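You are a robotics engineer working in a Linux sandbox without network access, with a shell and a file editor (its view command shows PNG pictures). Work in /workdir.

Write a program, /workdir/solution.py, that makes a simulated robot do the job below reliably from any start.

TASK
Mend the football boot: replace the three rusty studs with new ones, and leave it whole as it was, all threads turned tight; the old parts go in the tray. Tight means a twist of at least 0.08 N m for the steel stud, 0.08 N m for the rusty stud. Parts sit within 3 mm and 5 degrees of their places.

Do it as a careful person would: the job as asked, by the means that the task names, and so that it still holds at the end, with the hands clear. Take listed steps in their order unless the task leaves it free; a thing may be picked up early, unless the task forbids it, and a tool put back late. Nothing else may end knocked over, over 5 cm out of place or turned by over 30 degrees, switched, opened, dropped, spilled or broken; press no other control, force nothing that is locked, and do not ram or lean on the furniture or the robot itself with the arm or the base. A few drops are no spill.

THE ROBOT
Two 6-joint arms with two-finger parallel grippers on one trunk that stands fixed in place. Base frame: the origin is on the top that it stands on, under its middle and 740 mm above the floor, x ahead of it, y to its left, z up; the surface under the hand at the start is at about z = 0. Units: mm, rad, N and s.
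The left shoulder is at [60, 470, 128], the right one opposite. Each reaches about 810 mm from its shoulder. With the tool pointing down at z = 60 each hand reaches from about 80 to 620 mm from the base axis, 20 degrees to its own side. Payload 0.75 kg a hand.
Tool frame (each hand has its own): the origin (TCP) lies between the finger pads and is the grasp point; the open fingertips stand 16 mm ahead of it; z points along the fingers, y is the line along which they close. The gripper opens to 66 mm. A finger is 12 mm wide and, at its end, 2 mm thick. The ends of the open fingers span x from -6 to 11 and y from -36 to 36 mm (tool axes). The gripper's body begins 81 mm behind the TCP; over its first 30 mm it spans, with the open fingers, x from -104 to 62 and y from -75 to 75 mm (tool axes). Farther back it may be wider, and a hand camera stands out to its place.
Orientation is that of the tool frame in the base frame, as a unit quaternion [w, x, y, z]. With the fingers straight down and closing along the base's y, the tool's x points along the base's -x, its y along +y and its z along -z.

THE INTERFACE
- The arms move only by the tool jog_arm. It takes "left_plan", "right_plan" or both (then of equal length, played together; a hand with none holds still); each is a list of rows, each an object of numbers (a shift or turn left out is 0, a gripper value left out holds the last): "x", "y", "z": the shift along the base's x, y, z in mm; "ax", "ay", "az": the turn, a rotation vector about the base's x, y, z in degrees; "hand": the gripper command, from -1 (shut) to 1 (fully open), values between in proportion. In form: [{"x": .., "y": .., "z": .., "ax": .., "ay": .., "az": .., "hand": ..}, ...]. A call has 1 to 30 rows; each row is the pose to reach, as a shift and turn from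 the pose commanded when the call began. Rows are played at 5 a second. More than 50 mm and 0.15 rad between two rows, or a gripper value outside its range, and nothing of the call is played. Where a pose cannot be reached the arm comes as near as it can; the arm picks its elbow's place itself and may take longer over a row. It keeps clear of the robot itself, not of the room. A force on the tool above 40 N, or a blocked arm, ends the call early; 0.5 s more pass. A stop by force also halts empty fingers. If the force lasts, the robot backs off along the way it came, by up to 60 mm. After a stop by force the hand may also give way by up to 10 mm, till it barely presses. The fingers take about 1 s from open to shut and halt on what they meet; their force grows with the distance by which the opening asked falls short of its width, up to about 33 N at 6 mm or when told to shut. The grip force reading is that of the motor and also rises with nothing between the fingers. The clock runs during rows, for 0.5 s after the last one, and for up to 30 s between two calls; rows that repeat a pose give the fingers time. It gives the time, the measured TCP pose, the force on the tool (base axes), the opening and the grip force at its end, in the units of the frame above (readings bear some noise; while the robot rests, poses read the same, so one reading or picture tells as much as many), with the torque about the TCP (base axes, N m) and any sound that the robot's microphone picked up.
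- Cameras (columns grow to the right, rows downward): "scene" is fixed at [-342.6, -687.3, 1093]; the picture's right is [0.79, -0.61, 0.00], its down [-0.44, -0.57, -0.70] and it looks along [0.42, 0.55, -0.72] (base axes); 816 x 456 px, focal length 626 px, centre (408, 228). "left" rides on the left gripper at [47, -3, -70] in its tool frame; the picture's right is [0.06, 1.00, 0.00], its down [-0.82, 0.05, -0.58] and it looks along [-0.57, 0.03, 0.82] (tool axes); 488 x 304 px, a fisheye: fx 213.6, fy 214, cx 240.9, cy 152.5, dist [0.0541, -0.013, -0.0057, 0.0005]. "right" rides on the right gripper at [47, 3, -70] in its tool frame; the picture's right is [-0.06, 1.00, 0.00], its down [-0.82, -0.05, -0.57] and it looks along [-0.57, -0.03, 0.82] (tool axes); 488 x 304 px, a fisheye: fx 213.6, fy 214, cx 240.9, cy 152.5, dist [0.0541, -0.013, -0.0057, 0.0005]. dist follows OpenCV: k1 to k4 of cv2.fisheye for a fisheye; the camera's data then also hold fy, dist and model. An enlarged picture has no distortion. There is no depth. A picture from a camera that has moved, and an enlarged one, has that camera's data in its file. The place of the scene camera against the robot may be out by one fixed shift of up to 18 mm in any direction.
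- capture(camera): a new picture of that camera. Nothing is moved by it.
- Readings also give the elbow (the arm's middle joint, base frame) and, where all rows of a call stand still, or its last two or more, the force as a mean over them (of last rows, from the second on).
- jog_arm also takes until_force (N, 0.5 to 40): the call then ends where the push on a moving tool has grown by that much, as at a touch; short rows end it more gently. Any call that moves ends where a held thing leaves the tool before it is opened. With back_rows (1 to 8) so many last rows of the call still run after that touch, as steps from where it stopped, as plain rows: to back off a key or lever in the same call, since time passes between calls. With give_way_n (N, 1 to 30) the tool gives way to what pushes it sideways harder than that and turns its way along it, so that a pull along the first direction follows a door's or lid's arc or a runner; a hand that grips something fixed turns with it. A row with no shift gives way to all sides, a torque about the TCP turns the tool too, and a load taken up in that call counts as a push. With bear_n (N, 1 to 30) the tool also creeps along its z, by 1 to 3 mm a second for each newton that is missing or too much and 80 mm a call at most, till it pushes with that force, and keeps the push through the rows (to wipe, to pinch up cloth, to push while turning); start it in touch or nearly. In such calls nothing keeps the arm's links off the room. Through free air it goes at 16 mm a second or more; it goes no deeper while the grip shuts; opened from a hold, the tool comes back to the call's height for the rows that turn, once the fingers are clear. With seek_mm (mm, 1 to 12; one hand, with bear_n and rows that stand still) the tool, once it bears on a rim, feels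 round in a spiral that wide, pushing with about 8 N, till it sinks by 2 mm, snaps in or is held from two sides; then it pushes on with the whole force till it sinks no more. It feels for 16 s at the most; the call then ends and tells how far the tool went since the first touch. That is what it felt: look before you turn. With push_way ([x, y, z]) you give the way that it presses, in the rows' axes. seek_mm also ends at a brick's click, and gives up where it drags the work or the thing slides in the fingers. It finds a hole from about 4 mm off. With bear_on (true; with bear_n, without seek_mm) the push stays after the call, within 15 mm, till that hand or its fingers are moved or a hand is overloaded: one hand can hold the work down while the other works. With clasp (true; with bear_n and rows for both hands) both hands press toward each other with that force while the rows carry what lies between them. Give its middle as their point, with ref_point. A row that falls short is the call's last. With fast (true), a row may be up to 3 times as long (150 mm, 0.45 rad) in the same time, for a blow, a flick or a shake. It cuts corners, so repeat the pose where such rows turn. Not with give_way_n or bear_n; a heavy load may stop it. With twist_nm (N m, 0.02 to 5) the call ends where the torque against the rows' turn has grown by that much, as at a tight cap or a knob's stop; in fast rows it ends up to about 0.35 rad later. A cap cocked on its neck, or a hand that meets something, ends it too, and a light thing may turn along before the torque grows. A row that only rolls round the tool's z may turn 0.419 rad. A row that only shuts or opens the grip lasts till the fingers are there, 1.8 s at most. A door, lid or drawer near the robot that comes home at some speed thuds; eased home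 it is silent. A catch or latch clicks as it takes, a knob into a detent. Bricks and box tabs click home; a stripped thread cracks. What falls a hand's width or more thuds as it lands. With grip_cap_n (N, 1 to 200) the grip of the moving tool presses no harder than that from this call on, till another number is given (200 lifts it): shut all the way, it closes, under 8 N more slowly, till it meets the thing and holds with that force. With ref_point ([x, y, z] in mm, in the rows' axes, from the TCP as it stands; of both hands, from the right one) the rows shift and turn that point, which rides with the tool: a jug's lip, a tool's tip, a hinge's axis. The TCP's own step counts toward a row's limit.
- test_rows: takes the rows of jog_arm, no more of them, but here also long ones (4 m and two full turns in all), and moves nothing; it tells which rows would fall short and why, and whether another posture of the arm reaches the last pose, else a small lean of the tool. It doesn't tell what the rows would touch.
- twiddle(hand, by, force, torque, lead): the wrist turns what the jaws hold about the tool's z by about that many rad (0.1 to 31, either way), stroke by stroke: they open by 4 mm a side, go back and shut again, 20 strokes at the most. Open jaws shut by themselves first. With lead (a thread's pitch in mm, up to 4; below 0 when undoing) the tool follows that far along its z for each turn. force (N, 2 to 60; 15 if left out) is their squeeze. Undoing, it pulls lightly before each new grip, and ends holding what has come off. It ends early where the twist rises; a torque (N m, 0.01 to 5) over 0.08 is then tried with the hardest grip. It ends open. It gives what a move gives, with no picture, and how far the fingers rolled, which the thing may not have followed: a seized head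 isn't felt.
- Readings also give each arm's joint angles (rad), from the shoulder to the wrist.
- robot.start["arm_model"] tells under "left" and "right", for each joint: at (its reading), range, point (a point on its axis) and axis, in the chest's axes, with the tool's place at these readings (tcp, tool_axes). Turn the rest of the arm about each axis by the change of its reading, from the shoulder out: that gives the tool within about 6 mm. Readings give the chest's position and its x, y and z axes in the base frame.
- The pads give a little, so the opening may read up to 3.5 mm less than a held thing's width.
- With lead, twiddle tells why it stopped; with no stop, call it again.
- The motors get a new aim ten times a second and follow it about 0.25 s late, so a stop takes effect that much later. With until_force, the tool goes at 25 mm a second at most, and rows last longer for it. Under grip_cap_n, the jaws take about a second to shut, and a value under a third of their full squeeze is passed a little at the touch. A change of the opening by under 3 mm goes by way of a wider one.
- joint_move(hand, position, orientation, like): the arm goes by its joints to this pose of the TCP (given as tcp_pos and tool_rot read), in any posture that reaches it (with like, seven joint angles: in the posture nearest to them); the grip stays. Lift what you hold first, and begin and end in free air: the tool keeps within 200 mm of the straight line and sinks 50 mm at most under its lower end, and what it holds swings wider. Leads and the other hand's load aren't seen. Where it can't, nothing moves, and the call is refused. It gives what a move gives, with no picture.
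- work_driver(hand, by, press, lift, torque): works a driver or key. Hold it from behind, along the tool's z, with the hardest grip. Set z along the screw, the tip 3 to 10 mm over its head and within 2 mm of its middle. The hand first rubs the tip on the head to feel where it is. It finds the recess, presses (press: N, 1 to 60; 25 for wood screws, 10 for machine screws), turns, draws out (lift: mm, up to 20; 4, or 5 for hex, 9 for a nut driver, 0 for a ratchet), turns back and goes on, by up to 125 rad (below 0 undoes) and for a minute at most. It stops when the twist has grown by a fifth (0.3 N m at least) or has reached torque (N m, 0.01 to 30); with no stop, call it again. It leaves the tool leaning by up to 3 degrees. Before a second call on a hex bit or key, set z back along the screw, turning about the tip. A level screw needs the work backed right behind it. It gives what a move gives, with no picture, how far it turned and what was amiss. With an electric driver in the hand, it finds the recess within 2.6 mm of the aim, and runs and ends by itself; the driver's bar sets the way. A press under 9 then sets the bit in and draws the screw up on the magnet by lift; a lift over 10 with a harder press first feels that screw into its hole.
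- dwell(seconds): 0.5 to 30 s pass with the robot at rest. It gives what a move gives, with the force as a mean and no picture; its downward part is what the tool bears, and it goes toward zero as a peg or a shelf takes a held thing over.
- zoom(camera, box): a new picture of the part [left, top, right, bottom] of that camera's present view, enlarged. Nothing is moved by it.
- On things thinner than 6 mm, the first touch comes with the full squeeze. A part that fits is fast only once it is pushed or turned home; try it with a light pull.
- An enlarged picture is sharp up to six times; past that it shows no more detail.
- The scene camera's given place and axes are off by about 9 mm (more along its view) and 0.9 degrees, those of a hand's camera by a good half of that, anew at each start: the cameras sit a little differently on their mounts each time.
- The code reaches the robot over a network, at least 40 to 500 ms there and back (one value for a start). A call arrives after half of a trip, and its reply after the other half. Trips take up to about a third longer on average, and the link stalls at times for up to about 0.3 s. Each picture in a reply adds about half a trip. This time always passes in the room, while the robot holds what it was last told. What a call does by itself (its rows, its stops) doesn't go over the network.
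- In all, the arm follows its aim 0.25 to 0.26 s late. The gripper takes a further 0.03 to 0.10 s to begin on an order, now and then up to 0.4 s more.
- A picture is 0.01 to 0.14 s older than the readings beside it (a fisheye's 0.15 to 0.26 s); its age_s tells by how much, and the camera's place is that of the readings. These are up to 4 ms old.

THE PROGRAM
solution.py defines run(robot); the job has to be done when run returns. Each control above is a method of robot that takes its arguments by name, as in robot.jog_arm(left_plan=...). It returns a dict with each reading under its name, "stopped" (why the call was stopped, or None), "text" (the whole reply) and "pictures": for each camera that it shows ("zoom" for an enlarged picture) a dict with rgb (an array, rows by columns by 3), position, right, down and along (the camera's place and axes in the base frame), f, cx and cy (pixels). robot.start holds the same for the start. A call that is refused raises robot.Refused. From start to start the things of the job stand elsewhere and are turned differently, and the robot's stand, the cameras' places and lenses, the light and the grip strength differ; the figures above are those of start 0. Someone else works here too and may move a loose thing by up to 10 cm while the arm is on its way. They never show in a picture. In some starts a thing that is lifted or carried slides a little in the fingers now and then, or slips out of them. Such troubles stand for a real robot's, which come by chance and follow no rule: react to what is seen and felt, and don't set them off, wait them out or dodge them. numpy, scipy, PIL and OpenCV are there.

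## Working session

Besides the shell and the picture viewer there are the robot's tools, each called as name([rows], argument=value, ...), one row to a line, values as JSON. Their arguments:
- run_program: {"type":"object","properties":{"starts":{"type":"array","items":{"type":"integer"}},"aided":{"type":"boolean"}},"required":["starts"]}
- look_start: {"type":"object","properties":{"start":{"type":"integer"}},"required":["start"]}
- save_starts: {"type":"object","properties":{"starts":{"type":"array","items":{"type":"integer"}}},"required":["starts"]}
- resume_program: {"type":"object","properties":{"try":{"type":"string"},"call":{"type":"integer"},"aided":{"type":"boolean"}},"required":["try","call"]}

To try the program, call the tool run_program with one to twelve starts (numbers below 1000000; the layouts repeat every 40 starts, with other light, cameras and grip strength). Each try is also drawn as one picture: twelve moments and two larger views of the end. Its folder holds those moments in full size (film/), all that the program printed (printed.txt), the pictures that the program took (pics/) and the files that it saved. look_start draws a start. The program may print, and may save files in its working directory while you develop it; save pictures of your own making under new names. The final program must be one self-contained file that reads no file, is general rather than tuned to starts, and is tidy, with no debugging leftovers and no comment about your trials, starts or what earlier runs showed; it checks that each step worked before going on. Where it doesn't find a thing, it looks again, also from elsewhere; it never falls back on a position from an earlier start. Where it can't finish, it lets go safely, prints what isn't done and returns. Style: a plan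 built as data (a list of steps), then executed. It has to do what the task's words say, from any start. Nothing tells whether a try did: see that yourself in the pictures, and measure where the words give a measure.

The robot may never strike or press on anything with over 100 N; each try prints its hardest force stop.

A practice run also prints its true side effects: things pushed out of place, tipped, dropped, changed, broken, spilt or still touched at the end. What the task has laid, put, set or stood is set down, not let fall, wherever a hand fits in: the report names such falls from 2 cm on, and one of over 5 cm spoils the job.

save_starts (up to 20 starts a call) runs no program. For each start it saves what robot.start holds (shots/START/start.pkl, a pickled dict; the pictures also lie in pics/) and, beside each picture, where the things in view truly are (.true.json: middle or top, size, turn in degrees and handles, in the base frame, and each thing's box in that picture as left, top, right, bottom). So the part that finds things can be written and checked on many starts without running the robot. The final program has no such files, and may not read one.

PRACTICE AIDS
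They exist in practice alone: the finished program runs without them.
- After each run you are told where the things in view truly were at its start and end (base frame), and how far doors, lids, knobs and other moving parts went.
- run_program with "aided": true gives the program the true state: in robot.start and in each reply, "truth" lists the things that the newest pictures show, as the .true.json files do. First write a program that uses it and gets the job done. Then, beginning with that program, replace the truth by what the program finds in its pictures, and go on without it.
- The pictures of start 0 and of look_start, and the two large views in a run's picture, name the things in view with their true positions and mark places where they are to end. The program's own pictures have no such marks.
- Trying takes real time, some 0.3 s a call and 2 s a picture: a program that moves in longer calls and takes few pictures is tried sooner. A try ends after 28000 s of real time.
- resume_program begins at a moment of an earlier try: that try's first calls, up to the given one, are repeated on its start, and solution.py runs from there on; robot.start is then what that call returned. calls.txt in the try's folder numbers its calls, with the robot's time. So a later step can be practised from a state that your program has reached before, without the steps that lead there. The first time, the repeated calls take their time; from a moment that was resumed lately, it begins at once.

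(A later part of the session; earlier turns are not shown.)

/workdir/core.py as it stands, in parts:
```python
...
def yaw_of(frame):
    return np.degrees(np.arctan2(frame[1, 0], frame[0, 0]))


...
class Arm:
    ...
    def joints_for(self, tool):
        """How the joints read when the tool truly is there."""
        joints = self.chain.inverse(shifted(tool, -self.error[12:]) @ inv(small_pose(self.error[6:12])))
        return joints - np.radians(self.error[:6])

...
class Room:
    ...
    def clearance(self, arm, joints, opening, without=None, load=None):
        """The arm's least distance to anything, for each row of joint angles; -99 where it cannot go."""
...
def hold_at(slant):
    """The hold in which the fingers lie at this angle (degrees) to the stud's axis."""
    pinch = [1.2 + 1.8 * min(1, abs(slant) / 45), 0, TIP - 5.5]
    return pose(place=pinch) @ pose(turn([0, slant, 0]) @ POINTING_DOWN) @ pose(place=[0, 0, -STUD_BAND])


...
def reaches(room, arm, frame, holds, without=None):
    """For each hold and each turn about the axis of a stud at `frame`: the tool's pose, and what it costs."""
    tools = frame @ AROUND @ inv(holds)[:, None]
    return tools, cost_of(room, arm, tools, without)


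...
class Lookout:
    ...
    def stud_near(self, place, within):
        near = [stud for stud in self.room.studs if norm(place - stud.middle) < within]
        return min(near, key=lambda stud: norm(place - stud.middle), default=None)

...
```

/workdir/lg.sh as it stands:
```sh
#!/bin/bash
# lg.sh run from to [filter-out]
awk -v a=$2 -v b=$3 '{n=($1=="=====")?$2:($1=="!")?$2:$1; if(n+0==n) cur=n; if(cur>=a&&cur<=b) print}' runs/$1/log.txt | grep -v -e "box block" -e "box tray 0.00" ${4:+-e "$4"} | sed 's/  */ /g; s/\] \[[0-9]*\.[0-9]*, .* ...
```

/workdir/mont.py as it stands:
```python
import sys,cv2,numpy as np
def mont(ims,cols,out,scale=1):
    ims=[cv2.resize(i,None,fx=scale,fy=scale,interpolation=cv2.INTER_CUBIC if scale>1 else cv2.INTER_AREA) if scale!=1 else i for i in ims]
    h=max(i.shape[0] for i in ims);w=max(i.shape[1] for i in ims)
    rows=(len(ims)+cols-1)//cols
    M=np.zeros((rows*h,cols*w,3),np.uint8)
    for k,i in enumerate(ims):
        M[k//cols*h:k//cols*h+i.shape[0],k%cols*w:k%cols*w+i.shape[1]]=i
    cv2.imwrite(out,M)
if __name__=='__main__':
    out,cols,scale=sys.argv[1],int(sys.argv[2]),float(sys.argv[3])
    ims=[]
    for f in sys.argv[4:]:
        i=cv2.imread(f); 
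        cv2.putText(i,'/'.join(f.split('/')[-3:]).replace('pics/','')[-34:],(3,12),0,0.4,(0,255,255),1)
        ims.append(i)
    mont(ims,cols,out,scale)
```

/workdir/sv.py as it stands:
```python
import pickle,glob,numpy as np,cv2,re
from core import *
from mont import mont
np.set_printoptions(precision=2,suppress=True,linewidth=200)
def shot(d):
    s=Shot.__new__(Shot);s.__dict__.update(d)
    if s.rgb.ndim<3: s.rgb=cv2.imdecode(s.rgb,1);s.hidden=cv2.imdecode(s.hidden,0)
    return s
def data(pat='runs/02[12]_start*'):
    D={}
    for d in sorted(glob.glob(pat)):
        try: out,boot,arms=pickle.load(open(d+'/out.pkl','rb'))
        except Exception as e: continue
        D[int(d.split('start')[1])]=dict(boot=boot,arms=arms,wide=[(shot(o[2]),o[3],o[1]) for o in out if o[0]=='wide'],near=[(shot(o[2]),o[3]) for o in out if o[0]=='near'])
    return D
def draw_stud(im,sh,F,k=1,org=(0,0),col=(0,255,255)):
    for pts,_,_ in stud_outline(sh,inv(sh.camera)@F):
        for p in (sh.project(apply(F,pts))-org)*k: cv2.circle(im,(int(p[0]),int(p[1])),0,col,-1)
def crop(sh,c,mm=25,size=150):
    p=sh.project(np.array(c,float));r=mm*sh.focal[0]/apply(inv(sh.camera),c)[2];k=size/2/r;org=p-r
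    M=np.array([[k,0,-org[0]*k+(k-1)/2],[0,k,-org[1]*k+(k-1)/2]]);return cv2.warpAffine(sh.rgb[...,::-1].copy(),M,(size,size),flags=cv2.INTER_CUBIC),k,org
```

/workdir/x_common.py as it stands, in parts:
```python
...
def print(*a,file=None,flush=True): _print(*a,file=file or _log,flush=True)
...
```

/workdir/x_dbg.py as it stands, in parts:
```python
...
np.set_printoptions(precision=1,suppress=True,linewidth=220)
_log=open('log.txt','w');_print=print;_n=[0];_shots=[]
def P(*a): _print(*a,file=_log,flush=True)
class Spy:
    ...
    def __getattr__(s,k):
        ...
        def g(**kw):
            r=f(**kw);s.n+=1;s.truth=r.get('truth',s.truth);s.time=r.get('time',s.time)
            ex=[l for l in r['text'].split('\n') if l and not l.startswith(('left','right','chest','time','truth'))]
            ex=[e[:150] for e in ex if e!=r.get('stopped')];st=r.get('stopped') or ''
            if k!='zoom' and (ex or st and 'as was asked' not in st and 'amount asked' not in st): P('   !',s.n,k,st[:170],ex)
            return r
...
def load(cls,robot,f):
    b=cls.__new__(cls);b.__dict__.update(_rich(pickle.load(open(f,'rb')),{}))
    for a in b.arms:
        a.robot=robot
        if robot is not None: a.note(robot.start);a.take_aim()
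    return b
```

```bash
cd /workdir && sed -i 's/-e "box block"/-e "box block" -e "^ *! [0-9]* [a-z_]*  *..stops so far" -e "^ " /; s/-e "^ " //' lg.sh && sed -i "s/'time','truth'/'time','truth','stops so far'/" x_dbg.py; grep -e plan -e TROUBLE runs/028_start1/log.txt | cut -c1-330; ./lg.sh 028_start1 360 445 | tail -48
```

```text
52 t99 r plan unscrew l 5; lay_in_tray l; unscrew r 2; put_in r 2; pick l [208. -76. 164.] 10; lay_in_tray l; unscrew r 1; put_in r 2; pick l [ 263. -130.  164.] 10; lay_in_tray l; pick r [ 123. -189.   14.] 0; put_in r 1; screw_in r 1; pick r [ 223. -222.   14.] -20; put_in r 5; screw_in l 5; pick r [ 166. -383.    9.] -90; put
    self.execute(plan)
 ! 389 jog_arm stopped in row 14 (right hand): the torque grew by the amount asked; the commanded pose is now the measured one ['stops so far: 1, the hardest at 40 N']
389 t707 r at rolled [ 0.2 1.1 -2.5] w 17.7 F [-0.4 0.5 0.3] Mz 0.04 [('s', [267, -130, 164], -38, 0)]
396 t719 r at rolled [-0.5 1. 0.9] w 17.0 F [ 1.9 2.9 -0.2] Mz -0.22 [('s', [267, -130, 164], -61, 0)]
400 t723 r fix #78 0.93 [-0. -0.2 0.6 -0.1 -0. 0. ]
401 t723 r stud #79 0.85 [ 263. -129.8 163.6] tilt 0.1 [('s', [267, -130, 164], -61, 0)]
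401 t723 r height [ 0.2 -0.1 0.2]
===== 401 t723 r step pick r [ 223. -222. 14.] -20
405 t735 r stud #80 0.97 [ 220.3 -223.2 14. ] tilt 0.1 [('s', [224, -223, 13], 12, 0)]
407 t737 r stud #81 0.93 [ 220.5 -223. 13.9] tilt 0.1 [('s', [224, -223, 13], 12, 0)]
 ! 408 jog_arm stopped in row 3 (right hand): the force on the tool passed its limit at 46 N (the readings are from after the stop); the commanded pose is now the measured one
 ! 409 jog_arm stopped in row 1 (right hand): the force on the tool passed its limit at 50 N (the readings are from after the stop); the commanded pose is now the measured one
409 t741 r at before grip [ 3.5 -3.2 9.1] w 35.2 F [-1.6 -3. 7.5] Mz 0.05 [('s', [224, -223, 13], 12, 0)]
411 t744 r at pulled [ 1.1 1.4 12.3] w 16.8 F [-0.4 0.1 -2.6] Mz 0.01 [('s', [229, -221, 25], 13, 6)]
413 t745 r held #82 0.65 [ 225.6 -220.5 46.5] tilt 0.9 band [ 1. -0.5 20.4] slant -20.5 side 0.8 [('s', [229, -221, 46], 13, 6)]
===== 413 t745 r step put_in r 5
417 t758 r held #83 0.71 [255.8 61.8 201.8] tilt 0.8 band [ 1.1 1.2 20.8] slant -20.4 side 0.8 [('s', [261, 63, 202], -63, 6)]
418 t758 r fix #84 0.91 [-0.5 -0.2 0.4 0.2 0.1 0. ]
420 t760 r held #85 0.70 [255.5 62.7 185.9] tilt 0.9 band [ 0.7 1.2 21.4] slant -20.4 side 0.8 [('s', [262, 64, 185], -63, 6)]
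421 t760 r fix #86 0.97 [-0.2 -0.5 -0.2 -0. -0. 0.1]
426 t767 r at above [ 2.2 -1.7 5.2] w 16.5 F [-1.4 -5.9 -2.6] Mz 0.01 [('s', [263, 60, 178], -64, 6)]
427 t769 r at pressed [1. 2.9 0.9] w 16.5 F [2. 8.6 3. ] Mz -0.00 [('s', [261, 65, 170], -63, 7)]
430 t773 r yield [1.4 4.1 0.3]
430 t773 r off [2.5 1.7 1. ]
433 t775 r held #87 0.70 [256. 61.8 198.1] tilt 0.7 band [ 0.4 1.1 21.9] slant -20.8 side 0.8 [('s', [262, 63, 199], -63, 7)]
434 t775 r fix #88 0.88 [ 0. 0.3 0.4 0.1 -0. 0.1]
436 t778 r held #89 0.66 [254. 60.2 183. ] tilt 0.1 band [ 0.5 1.2 21.7] slant -20.8 side 0.8 [('s', [260, 61, 183], -63, 7)]
437 t778 r fix #90 1.00 [-0.2 -0.2 0.3 0. -0. 0. ]
438 t781 r at above [-0.5 0.6 -0.2] w 16.5 F [1.6 8.3 2.3] Mz 0.03 [('s', [260, 62, 173], -63, 7)]
439 t782 r at pressed [-0.5 0.4 1. ] w 16.5 F [0.9 7.9 3.3] Mz 0.01 [('s', [260, 62, 170], -62, 8)]
442 t785 r yield [2.6 4.8 0.2]
442 t785 r off [-2.1 -2.2 1. ]
445 t788 r held #91 0.74 [254. 57.6 201.3] tilt 9.8 band [ 3.6 1.2 21.2] slant -11.5 side 0.8 [('s', [258, 58, 200], -62, 8)]
```

```bash
cd /workdir && grep -n "limit" runs/028_start1/log.txt | head -2 | cut -c1-200; grep "box block" runs/028_start1/log.txt | head -8; d=runs/028_start1; python3 mont.py v/a.png 4 0.8 $d/d/080* $d/d/081* $d/d/082* $(ls $d/d/*wide* | sed -n 6p)
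```

```text
104:   ! 253 jog_arm stopped in row 3 (right hand): the force on the tool passed its limit at 40 N (the readings are from after the stop); the commanded pose is now the measured one ['stops so far: 1,
292:   ! 408 jog_arm stopped in row 3 (right hand): the force on the tool passed its limit at 46 N (the readings are from after the stop); the commanded pose is now the measured one ['stops so far: 2,
32 t71 l box block 0.00 False
34 t74 l box block 0.00 False
37 t81 r box block 0.76 [ 260.  -309.     8.4]
40 t86 r box block 0.75 [ 258.8 -306.2    6.6]
46 t93 r box block 0.60 [ 256.9 -306.5    7.8]
48 t96 r box block 0.86 [ 259.9 -310.2    9. ]
50 t99 r box block 0.89 [ 256.7 -311.9    6.9]
98 t203 l box block 0.00 False
```

View /workdir/v/a.png

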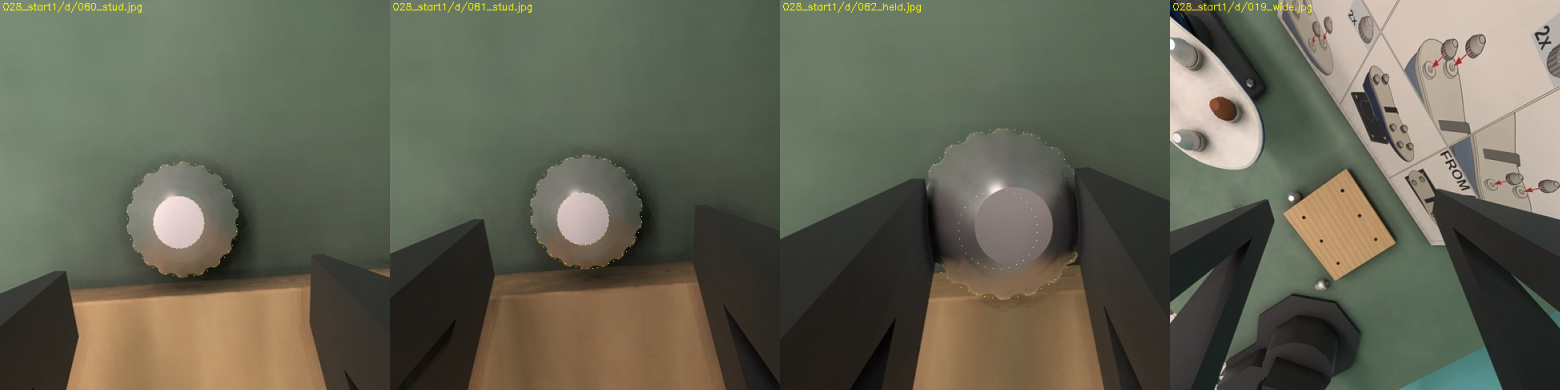

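```bash
cd /workdir && ./lg.sh 028_start1 240 262; cat > st.py <<'E'
from sv import *
import core
exec(open('x_dbg.py').read().replace("_log=open('log.txt','w')","_log=None"),core.__dict__)
def state(run,n): return core.load(Job,None,f'runs/{run}/s{n}.pkl')
def shots(run): return {n:(k,shot(d),e) for n,k,d,e in pickle.load(open(f'runs/{run}/shots.pkl','rb'))}
E
python3 - <<'E'
import sys;sys.path.insert(0,'/workdir')
from st import *
b=state('028_start1',401);room=b.room;arm=b.arms[0];stud=b.stud_near(np.array([223,-222,14]),10)
tools,cost=reaches(room,arm,stud.frame,hold_at(-20)[None],stud)
print(room.block[:3,3],yaw_of(room.block),stud.middle);print(cost[0].round(1));print(room.clearance(arm,arm.joints_for(tools[0]),32,stud).round(0))
S=shots('028_start1');k,sh,e=S[81];print(e['tool'])
E
```

```text
240 t475 r at pulled [ 1.8 -0. 9.1] w 17.4 F [-0.6 0.2 -2.3] Mz 0.02 [('r', [269, -130, 178], -11, 0)]
242 t476 r held #47 0.86 [ 263.8 -129.8 199. ] tilt 0.1 band [ 0.9 -0.4 12. ] slant 0.2 side -0.5 [('r', [268, -130, 200], -11, 0)]
===== 242 t476 r step put_in r 2
245 t485 r held #48 0.88 [209.3 -74.5 198.8] tilt 0.2 band [ 1. -0.3 11.8] slant 0.2 side -0.5 [('r', [213, -74, 199], 129, 0)]
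246 t485 r fix #49 0.89 [-0. -0.5 0.1 -0.2 0.2 -0.1]
248 t487 r held #50 0.88 [209. -75.1 182.9] tilt 0.1 band [ 1. -0.3 11.8] slant 0.2 side -0.5 [('r', [213, -75, 183], 129, 0)]
249 t487 r fix #51 0.84 [-0.1 -0.3 -0.2 -0. 0.2 0.2]
252 t491 r at above [ 0.2 0.7 -0.2] w 17.4 F [ 0.3 0.4 -0.8] Mz -0.02 [('r', [213, -74, 173], 129, 0)]
 ! 253 jog_arm stopped in row 3 (right hand): the force on the tool passed its limit at 40 N (the readings are from after the stop); the commanded pose is now the measured one
253 t493 r at pressed [ 0.9 -0.4 -0.3] w 17.4 F [ 0.4 -1.4 -2.5] Mz 0.02 [('r', [213, -75, 169], 132, 0)]
256 t496 r yield [1.4 0.9 5.9]
256 t496 r off [-0.2 -0.8 5.7]
259 t498 r held #52 0.86 [206.9 -77.4 204.8] tilt 1.4 band [ 1.4 -0.3 12. ] slant 0.5 side -0.5 [('r', [211, -77, 205], 132, 1)]
260 t498 r fix #53 0.85 [ 0.2 -0.1 0.2 -0. -0.1 -0.1]
262 t501 r held #54 0.87 [208.4 -75.3 182.3] tilt 0.1 band [ 1.5 -0.3 11.9] slant 0.5 side -0.5 [('r', [213, -74, 182], 132, 0)]
[ 256.7 -311.9    0. ] 0.7785294943628445 [ 222.5 -221.9   14.2]
[inf inf inf inf inf inf inf inf inf inf inf inf inf inf inf inf inf inf inf inf inf inf inf inf inf inf inf 2.9 6.4 inf inf inf inf inf inf inf]
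[-37. -47. -49. -42. -33. -31. -41. -56. -56. -55. -49. -31. -42. -50. -46. -38. -28. -16.  -5.  -6.  -6.  -5.  -4.  -3.  -3.  -3.   1.   5.   1.  -3.  -3.  -3.  -4.  -5. -12. -24.]
[[  -0.     1.     0.   221.6]
 [   0.9    0.     0.3 -234.9]
 [   0.3    0.    -0.9   39.7]
 [   0.     0.     0.     1. ]]
```

```bash
cd /workdir && ls && wc -l k_*.py x_*.py
```

```text
__pycache__
ba.py
ba0.pkl
ba1.pkl
ba2.pkl
ba2.py
ba3.py
ba4.py
ba5.py
build.py
core.py
dev.py
err.pkl
err.py
err2.py
err3.py
feas.py
fr.py
fr2.py
fr3.py
k_10_geometry.py
k_20_vision.py
k_30_arm.py
k_40_room.py
k_50_things.py
k_60_look.py
k_70_hands.py
k_80_plan.py
k_90_job.py
lg.sh
mont.py
ov.py
pics
pl.py
runs
shots
solution.py
st.py
start0
sv.py
t1.py
t2.py
t3.py
t4.py
t5.py
t6.py
t7.py
t8.py
t9.py
tab.py
tri.py
tri2.py
v
x_1.py
x_2.py
x_3.py
x_4.py
x_5.py
x_6.py
x_common.py
x_dbg.py
x_err.py
   158 k_10_geometry.py
   277 k_20_vision.py
   203 k_30_arm.py
   277 k_40_room.py
   277 k_50_things.py
   242 k_60_look.py
   245 k_70_hands.py
    95 k_80_plan.py
    65 k_90_job.py
    13 x_1.py
    13 x_2.py
    16 x_3.py
    16 x_4.py
     7 x_5.py
    21 x_6.py
    59 x_common.py
    77 x_dbg.py
    18 x_err.py
  2079 total
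```

```bash
cd /workdir && cat k_10*.py k_20*.py
```

```text
"""Mend the football boot: swap its rusty studs for new ones and put the old ones in the tray."""
import copy
import itertools

import cv2
import numpy as np
from scipy.cluster.vq import kmeans
from scipy.interpolate import CubicSpline
from scipy.optimize import least_squares
from scipy.sparse.csgraph import shortest_path
from scipy.spatial.transform import Rotation

# ---------------------------------------------------------------------------------------------
# Geometry. Lengths are in mm. A pose is a 4 x 4 matrix.
# ---------------------------------------------------------------------------------------------

UP = np.array([0.0, 0.0, 1.0])
POINTING_DOWN = np.diag([-1.0, 1.0, -1.0])


def unit(v):
    v = np.asarray(v, float)
    return v / np.maximum(np.linalg.norm(v, axis=-1, keepdims=True), 1e-12)


def norm(v):
    return np.linalg.norm(v, axis=-1)


def turn(degrees):
    """The rotation matrix of a rotation vector in degrees."""
    return Rotation.from_rotvec(np.radians(degrees)).as_matrix()


def turn_of(matrix):
    return np.degrees(Rotation.from_matrix(matrix).as_rotvec())


def angle(a, b):
    return np.degrees(np.arccos(np.clip(np.sum(unit(a) * unit(b), axis=-1), -1, 1)))


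def axes_along(way):
    """Axes whose z points this way and whose y is level."""
    z = unit(way)
    y = unit(np.cross(UP, z) + [0, 1e-9, 0])
    return np.stack([np.cross(y, z), y, z], axis=-1)


def tilting(a, b):
    """The least rotation that turns the direction a to b."""
    return turn(unit(np.cross(a, b)) * angle(a, b))


def on_table(x, y, yaw):
    return pose(turn([0, 0, yaw]), [x, y, 0])


def yaw_of(frame):
    return np.degrees(np.arctan2(frame[1, 0], frame[0, 0]))


def pose(rotation=np.eye(3), place=(0, 0, 0)):
    rotation, place = np.asarray(rotation, float), np.asarray(place, float)
    result = np.zeros(np.broadcast_shapes(rotation.shape[:-2], place.shape[:-1]) + (4, 4))
    result[..., :3, :3], result[..., :3, 3], result[..., 3, 3] = rotation, place, 1
    return result


def small_pose(x):
    """A pose from a shift and a rotation vector in degrees."""
    return pose(turn(x[3:6]), x[:3])


def pose_gap(a, b):
    """The shift and the turn (degrees) that take pose a to pose b."""
    return np.concatenate([b[..., :3, 3] - a[..., :3, 3],
                           turn_of(b[..., :3, :3] @ np.swapaxes(a[..., :3, :3], -1, -2))], axis=-1)


def moved_by(frame, gap):
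    return pose(turn(gap[3:]) @ frame[:3, :3], frame[:3, 3] + gap[:3])


def shifted(frame, shift):
    result = frame.copy()
    result[..., :3, 3] += shift
    return result


def apply(frame, points):
    return np.asarray(points, float) @ np.swapaxes(frame[..., :3, :3], -1, -2) + (
        frame[:3, 3] if frame.ndim == 2 else frame[..., None, :3, 3])


inv = np.linalg.inv


def about(axis, radians):
    """Rotation matrices about the x, y or z axis (0, 1, 2)."""
    c, s = np.cos(radians), np.sin(radians)
    i, j = (axis + 1) % 3, (axis + 2) % 3
    result = np.zeros(np.shape(radians) + (3, 3))
    result[..., axis, axis], result[..., i, i], result[..., j, j] = 1, c, c
    result[..., j, i], result[..., i, j] = s, -s
    return result


class Kinematics:
    """A six-joint arm with a spherical wrist, measured off robot.start["arm_model"]."""

    JOINTS = [0, 1, 3, 4, 5, 6]
    TOOL = np.array([[0.0, 0, 1], [0, 1, 0], [-1, 0, 0]])

    def __init__(self, model, chest):
        point = np.array(model["point"])
        self.limits = np.array(model["range"])[self.JOINTS]
        self.sign = np.sign(model["axis"][0][2])
        self.shoulder = point[1] + chest
        upper = point[3] - point[1]
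        self.upper, self.fore = norm(upper), norm(point[5] - point[3])
        self.hand = norm(np.array(model["tcp"]) - point[5])
        outward = about(2, self.sign * model["at"][0])[:, 0]
        self.lean = np.arctan2(upper @ outward, upper[2]) - model["at"][1]

    def links(self, q):
        """The elbow's and wrist's places, the forearm's axes and the tool's pose."""
        q = np.moveaxis(np.asarray(q, float), -1, 0)
        base = about(2, self.sign * q[0])
        elbow = self.shoulder + self.upper * (base @ about(1, q[1] + self.lean))[..., 2]
        fore = base @ about(1, q[1] + q[2] - np.pi / 2) @ about(0, self.sign * q[3])
        wrist = elbow + self.fore * fore[..., 0]
        tool = fore @ about(1, q[4]) @ about(0, self.sign * q[5]) @ self.TOOL
        return elbow, wrist, fore, pose(tool, wrist + self.hand * tool[..., 2])

    def forward(self, q):
        return self.links(q)[3]

    def inverse(self, tool):
        """Joint angles with the elbow up and the wrist bent down; nan where out of reach."""
        reach = tool[..., :3, 3] - self.hand * tool[..., :3, 2] - self.shoulder
        heading, distance = np.arctan2(reach[..., 1], reach[..., 0]), norm(reach)
        with np.errstate(invalid="ignore"):
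            inner = np.arccos((distance ** 2 + self.upper ** 2 - self.fore ** 2) / (2 * distance * self.upper))
            bend = np.arccos((distance ** 2 - self.upper ** 2 - self.fore ** 2) / (2 * self.fore * self.upper))
        q1 = np.arccos(reach[..., 2] / distance) - inner - self.lean
        q2 = bend + self.lean
        fore = about(2, heading) @ about(1, q1 + q2 - np.pi / 2)
        m = np.swapaxes(fore, -1, -2) @ tool[..., :3, :3] @ self.TOOL.T
        return np.stack([self.sign * heading, q1, q2, self.sign * np.arctan2(m[..., 1, 0], -m[..., 2, 0]),
                         np.arccos(np.clip(m[..., 0, 0], -1, 1)),
                         self.sign * np.arctan2(m[..., 0, 1], m[..., 0, 2])], axis=-1)

    def slack(self, q):
        """How far (rad) the joints are from their ends, from a straight elbow and a straight wrist."""
        low, high = self.limits.T.copy()
        low[2], low[4] = self.lean + 0.15, 0.25
        return np.nan_to_num(np.minimum(q - low, high - q).min(axis=-1), nan=-1.0)


# ---------------------------------------------------------------------------------------------
# Pictures, and fitting the outlines of known shapes to them.
# ---------------------------------------------------------------------------------------------

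TIP = 16.0                  # the fingertips' distance ahead of the TCP
FULL_OPENING = 66.0
FINGER_TIP = (-1.8, 8.0)     # a fingertip's extent along the tool's x

# A stud along its axis, from the end of its shank: (radius, height) of the rims of its head.
STUD_RIMS = np.array([[9.0, 6.0], [9.5, 6.8], [9.5, 15.0], [5.6, 24.5], [4.0, 26.0]])
SHANK_RADIUS, SHANK_LENGTH, STUD_RADIUS = 2.5, 6.0, 9.5
STUD_BAND, STUD_MIDDLE, STUD_LENGTH = 10.5, 13.0, 26.0     # the band is the middle of its knurl

# The boot, upside down on its stand. Its frame lies on the table under the sole's middle, y to the heel.
SOLE_RIM = np.array([
    [7.5, -143.8], [23.0, -139.5], [39.1, -126.3], [49.3, -105.6], [50.2, -80.0], [47.9, -50.1],
    [40.6, -23.0], [33.4, 2.1], [32.1, 27.5], [35.9, 59.9], [38.0, 90.0], [34.7, 109.4], [22.6, 125.4],
    [0.0, 133.6], [-22.1, 125.6], [-34.8, 109.5], [-38.9, 85.0], [-40.1, 55.0], [-41.4, 20.0],
    [-45.8, -15.2], [-48.5, -50.0], [-43.4, -87.1], [-33.9, -111.8], [-14.8, -133.7]])
SOLE_THICKNESS = ((-140, -100, -60, -17, 25, 68, 110), (4.4, 6.0, 6.7, 8.8, 9.3, 9.7, 11.9))     # at these y
SOCKETS = np.array([[-22.0, -95.0], [27.1, -95.0], [-26.9, -40.0], [28.1, -40.0], [-21.1, 95.0], [21.1, 95.0]])
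SOLE_TOP, SOCKET_TOP = 150.0, 157.0
SINK_RADIUS, HOLE_RADIUS, THREAD_LENGTH = 4.25, 2.8, 5.0     # a socket's hole is countersunk
STRAP = (-26.0, 9.2, 24.7, 151.9)      # its free end's x, its two edges' y, its height


class Shot:
    """A picture. For a hand's camera it also holds the arm's joints and the grip's opening."""

    def __init__(self, picture, joints=None, opening=None):
        self.rgb, self.joints, self.opening = picture["rgb"], joints, opening
        self.focal = np.array([picture["f"], picture.get("fy", picture["f"])], float)
        self.centre = np.array([picture["cx"], picture["cy"]], float)
        self.fisheye = picture.get("dist")
        self.size = np.array(self.rgb.shape[1::-1])
        axes = np.array([picture["right"], picture["down"], picture["along"]]).T
        self.camera = pose(Rotation.from_matrix(axes).as_matrix(), picture["position"])
        self.hidden = np.zeros(self.rgb.shape[:2], np.uint8)

    def pixels(self, points):
        """Where points in the camera's frame show."""
        if self.fisheye is None:
            return self.centre + self.focal * points[..., :2] / np.maximum(points[..., 2:], 1e-3)
        theta = np.arctan2(norm(points[..., :2]), points[..., 2])
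        bent = theta * np.polyval(np.r_[self.fisheye[::-1], 1], theta ** 2)
        return self.centre + self.focal * unit(points[..., :2]) * bent[..., None]

    def project(self, points):
        return self.pixels(apply(inv(self.camera), points))

    def rays(self, pixels):
        flat = (np.asarray(pixels, float) - self.centre) / self.focal
        return unit(np.concatenate([flat, np.ones(flat.shape[:-1] + (1,))], axis=-1)) @ self.camera[:3, :3].T

    def on_level(self, pixels, height):
        rays = self.rays(pixels)
        return self.camera[:3, 3] + rays * (height - self.camera[2, 3]) / np.minimum(rays[..., 2:], -1e-3)

    def sees(self, pixels, border=1):
        inside = np.all((pixels >= border) & (pixels < self.size - border), axis=-1)
        at = np.clip(pixels, 0, self.size - 1).astype(int)
        return inside & (self.hidden[at[..., 1], at[..., 0]] == 0)

    def hide(self, points, grow=3):
        """Marks the convex body with these corners (camera's frame) as blocking the view."""
        points = points[points[:, 2] > 2]
        if len(points) > 2:
            hull = cv2.convexHull(np.clip(self.pixels(points), -20000, 20000).astype(np.int32))
            cv2.fillConvexPoly(self.hidden, hull, 1)
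            cv2.polylines(self.hidden, [hull], True, 1, 2 * grow)

    def hide_things(self, bodies):
        for corners in bodies:
            self.hide(apply(inv(self.camera), corners))

    def colours(self, pixels, blur=0.7):
        image = cv2.GaussianBlur(self.rgb.astype(np.float32), (0, 0), blur)
        flat = (pixels.reshape(len(pixels), -1, 2) - 0.5).astype(np.float32)
        taken = cv2.remap(image, flat[..., 0], flat[..., 1], cv2.INTER_LINEAR, borderMode=cv2.BORDER_REPLICATE)
        return taken.reshape(pixels.shape[:-1] + (3,))


def normals_of(shot, frame, points, tangents, outward):
    """The picture's unit normals of an outline, turned to the side that `outward` shows on."""
    at = shot.pixels(apply(frame, points))
    along = unit(shot.pixels(apply(frame, points + 0.1 * tangents)) - at)
    normals = np.c_[along[:, 1], -along[:, 0]]
    side = np.sum(normals * (shot.pixels(apply(frame, points + 0.1 * outward)) - at), axis=1)
    return normals * np.where(side < 0, -1, 1)[:, None]


def rings(rims, count=40):
    a = np.linspace(0, 2 * np.pi, count, endpoint=False)
    return np.vstack([np.c_[r * np.cos(a), r * np.sin(a), np.full(count, z)] for r, z in rims])


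def hull_outline(shot, frame, corners, spacing=1.2):
    """Points on the outline of a convex body, with their outward normals in the picture."""
    at = shot.pixels(apply(frame, corners))
    first = cv2.convexHull(at.astype(np.float32), returnPoints=False)[:, 0]
    second = np.roll(first, -1)
    length = np.r_[0, np.cumsum(norm(at[second] - at[first]))]
    count = int(np.sum(norm(corners[second] - corners[first])) / spacing)
    where = (np.arange(count) + 0.5) / count * length[-1]
    edge = np.searchsorted(length, where) - 1
    part = ((where - length[edge]) / np.diff(length)[edge])[:, None]
    along = unit(at[second] - at[first])[edge]
    return corners[first][edge] * (1 - part) + corners[second][edge] * part, np.c_[along[:, 1], -along[:, 0]]


def log_step(colours):
    """The change of log colour across each place of the profiles, from inside to outside."""
    logs = np.log(colours + 12)
    return logs[:, 4:] - logs[:, :-4]


def lighter_outside(colours):
    return log_step(colours).mean(axis=2) / 0.12


def whiter_inside(colours):
    return -log_step(colours.min(axis=2)) / 0.12


def contrast(step):
    grey = step.mean(axis=2, keepdims=True)
    return np.hypot(grey[..., 0] / 0.10, norm(step - grey) / 0.045)


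def any_edge(colours):
    return contrast(log_step(colours))


def fit_outline(shot, outline, frame_of, x, spread, reaches, prior=None, within=1.0):
    """Fits the parameters x of a shape's pose frame_of(x), given in the camera's frame, to the picture.

    outline(frame) lists the shape's edges as (points, picture normals, edge measure). `spread` is how far
    x may be from `prior`; `reaches` are the search distances in pixels, round by round.
    Returns x, the share of the visible outline that lies `within` so many pixels of edges, and the covariance of x.
    """
    x, spread = np.array(x, float), np.asarray(spread, float)
    prior = x.copy() if prior is None else np.asarray(prior, float)
    share, information = 0.0, np.diag(spread ** -2)
    for reach in reaches:
        frame = frame_of(x)
        step = max(0.5, reach / 16)
        offsets = np.arange(-np.ceil(reach / step) - 2, np.ceil(reach / step) + 3) * step
        found = []
        for points, normals, measure in outline(frame):
            at = shot.pixels(apply(frame, points))
            keep = shot.sees(at, 3)
            if keep.any():
                profile = at[keep, None] + normals[keep, None] * offsets[:, None]
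                strength = measure(shot.colours(profile, max(0.7, step))) * shot.sees(profile[:, 2:-2])
                found.append((points[keep], normals[keep], at[keep], strength))
        if sum(len(f[0]) for f in found) < 12:
            return x, 0.0, np.diag(spread ** 2)
        points, normals, at, strength = (np.concatenate(f) for f in zip(*found))
        left, middle, right = strength[:, :-2], strength[:, 1:-1], strength[:, 2:]
        peak = (middle > left) & (middle >= right) & (middle > 0.45)
        bend = np.where(peak, left - 2 * middle + right, -1)
        edge = offsets[3:-3] + step * peak * 0.5 * (left - right) / bend
        weight = peak * np.minimum(middle, 3.0) ** 2

        def moved(y):
            return np.sum((shot.pixels(apply(frame_of(y), points)) - at) * normals, axis=1)

        slope = np.array([(moved(x + 0.01 * e) / 0.01) for e in np.eye(len(x))]).T
        change = np.zeros(len(x))
        for width in reach * np.array([0.7, 0.5, 0.35, 0.25, 0.2, 0.2]) + 0.4:
            miss = edge - (slope @ change)[:, None]
            near = weight * np.exp(-0.5 * (miss / width) ** 2)
            total = near.sum(axis=1) + 1e-9
            target = np.sum(near * edge, axis=1) / total
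            trust = total / (total + 0.7) / (2.5 * width) ** 2
            information = slope.T @ (slope * trust[:, None]) + np.diag(spread ** -2)
            change = np.linalg.solve(information, slope.T @ (trust * target) + (prior - x) / spread ** 2)
        x = x + change
        share = np.mean(np.any(peak & (np.abs(miss) < within), axis=1))
    return x, share, inv(information)


def finger_outline(shot, frame):
    """The straight edges of both fingertips."""
    (low, high), edges = FINGER_TIP, []
    for side in (-1, 1):
        for start, way, outward, count in (((high, 0, TIP), (low - high, 0, 0), (0, 0, 1), 8),
                                           ((low, 0, TIP), (-6.8, 0, -40), (-1, 0, 0), 16),
                                           ((high, 1.4, TIP), (4.9, 10.7, -25), (0, 1, 0.4), 16)):
            flip = np.array([1, side, 1])
            points = (np.add(start, np.outer(np.linspace(0.1, 0.9, count), way)) + [0, shot.opening / 2, 0]) * flip
            normals = normals_of(shot, frame, points, unit(way) * flip, np.multiply(outward, flip))
            edges.append((points, normals, lighter_outside))
    return edges


def finger_corners(opening):
    """The corners of convex pieces that cover the two fingers, in the tool's frame."""
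    sections = ((TIP, *FINGER_TIP, 1.4), (-30, -9.6, 19.6, 21), (-42, -11.7, 33, 24), (-62, -16, 33, 24))
    for side in (-1, 1):
        for pair in zip(sections, sections[1:]):
            yield np.array([[x, side * (opening / 2 + y), z] for z, low, high, thick in pair
                            for x in (low, high) for y in (0, thick)])


def sole_curves(count=150):
    """The sole's upper and lower rims with their tangents; the toe curls down a little."""
    closed = np.vstack([SOLE_RIM, SOLE_RIM[:1]])
    knots = np.r_[0, np.cumsum(norm(np.diff(closed, axis=0)))]
    spline = CubicSpline(knots, closed, bc_type="periodic")
    along = np.linspace(0, knots[-1], count, endpoint=False)
    rim, tangents = spline(along), np.c_[unit(spline(along, 1)), np.zeros(count)]
    curl = -2.3 * np.clip((-95 - rim[:, 1]) / 48, 0, 1) ** 2 - 0.95 * np.clip((-35 - rim[:, 1]) / 60, 0, 2)
    upper, outward = np.c_[rim, 148.6 + curl], np.cross(tangents, UP)
    thickness = np.interp(rim[:, 1], *SOLE_THICKNESS)
    return upper, upper - thickness[:, None] * UP - 0.8 * outward, tangents, outward


SOLE_UPPER, SOLE_LOWER, SOLE_TANGENT, SOLE_OUTWARD = sole_curves()
STUD_HEAD = rings(STUD_RIMS)
STUD_SHANK = rings([[SHANK_RADIUS, 0], [SHANK_RADIUS, SHANK_LENGTH]], 16)


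def seat(socket):
    """The end of the shank of a stud that is screwed home, in the boot's frame."""
    return np.r_[SOCKETS[socket], SOCKET_TOP - SHANK_LENGTH]


def depth_inside(shot, frame, body, points):
    """By how many pixels these points lie inside the outline of a convex body."""
    hull = cv2.convexHull(shot.pixels(apply(frame, body)).astype(np.float32))
    return np.array([cv2.pointPolygonTest(hull, tuple(at), True) for at in shot.pixels(apply(frame, points))])


def stud_outline(shot, frame, spacing=1.0, with_shank=True):
    """The edges of a stud: around its head, around the head's ends and along its shank, as far as they show."""
    eye = inv(frame)[:3, 3]
    edges = [(*hull_outline(shot, frame, STUD_HEAD, 1.2 * spacing), any_edge)]
    for rim, facing, step in ((STUD_RIMS[-1], 1, 0.8), (STUD_RIMS[0], -1, 1.5)):
        if facing * unit(eye - rim[1] * UP)[2] > 0.15:
            points, normals = hull_outline(shot, frame, rings([rim]), step * spacing)
            inner = depth_inside(shot, frame, STUD_HEAD, points) > 2
            edges.append((points[inner], normals[inner], any_edge))
    if with_shank:
        points, normals = hull_outline(shot, frame, STUD_SHANK, 0.8 * spacing)
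        clear = (eye[2] < SHANK_LENGTH) | (depth_inside(shot, frame, STUD_HEAD, points) < -2)
        shown = clear & (points[:, 2] < SHANK_LENGTH - 0.5)
        edges.append((points[shown], normals[shown], any_edge))
    return edges


def boot_outline(shot, frame, tight, bare):
    """The edges of the sole, of the strap on it, of the sockets that are bare and of the studs that are tight."""
    normals = normals_of(shot, frame, SOLE_UPPER, SOLE_TANGENT, SOLE_OUTWARD)
    lower = np.sum((shot.pixels(apply(frame, SOLE_LOWER)) - shot.pixels(apply(frame, SOLE_UPPER))) * normals, 1) > 0
    edges = [(np.where(lower[:, None], SOLE_LOWER, SOLE_UPPER), normals, whiter_inside)]
    end, near, far, height = STRAP
    eye = inv(frame)[:3, 3]
    for start, way, outward, count in (((end, near), (54, 0), (0, -1, 0), 14), ((end, far), (54, 0), (0, 1, 0), 14),
                                       ((end, near), (0, far - near), (-1, 0, 0), 5)):
        points = np.c_[np.add(start, np.outer(np.linspace(0.08, 0.92, count), way)), np.full(count, height)]
        points[:, 2] -= 1.6 * ((eye - points) @ outward > 0)
        edges.append((points, normals_of(shot, frame, points, unit(np.r_[way, 0]), np.array(outward)), lighter_outside))
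    for socket in bare:
        sink, hole = (rings([[radius, SHANK_LENGTH + radius - SINK_RADIUS]]) + seat(socket) for radius in (SINK_RADIUS, HOLE_RADIUS))
        points, normals = hull_outline(shot, frame, hole, 0.6)
        shown = depth_inside(shot, frame, sink, points) > 0.5
        edges += [(*hull_outline(shot, frame, sink, 0.9), any_edge), (points[shown], normals[shown], lighter_outside)]
    for socket in set(range(len(SOCKETS))) - set(bare):
        clear = [depth_inside(shot, frame, STUD_HEAD + seat(socket), edge[0]) < -4 for edge in edges]
        edges = [(points[keep], normals[keep], measure) for (points, normals, measure), keep in zip(edges, clear)]
    for socket in tight:
        edges += [(points + seat(socket), normals, measure) for points, normals, measure
                  in stud_outline(shot, frame @ pose(place=seat(socket)), 2.0, False)]
    return edges
```

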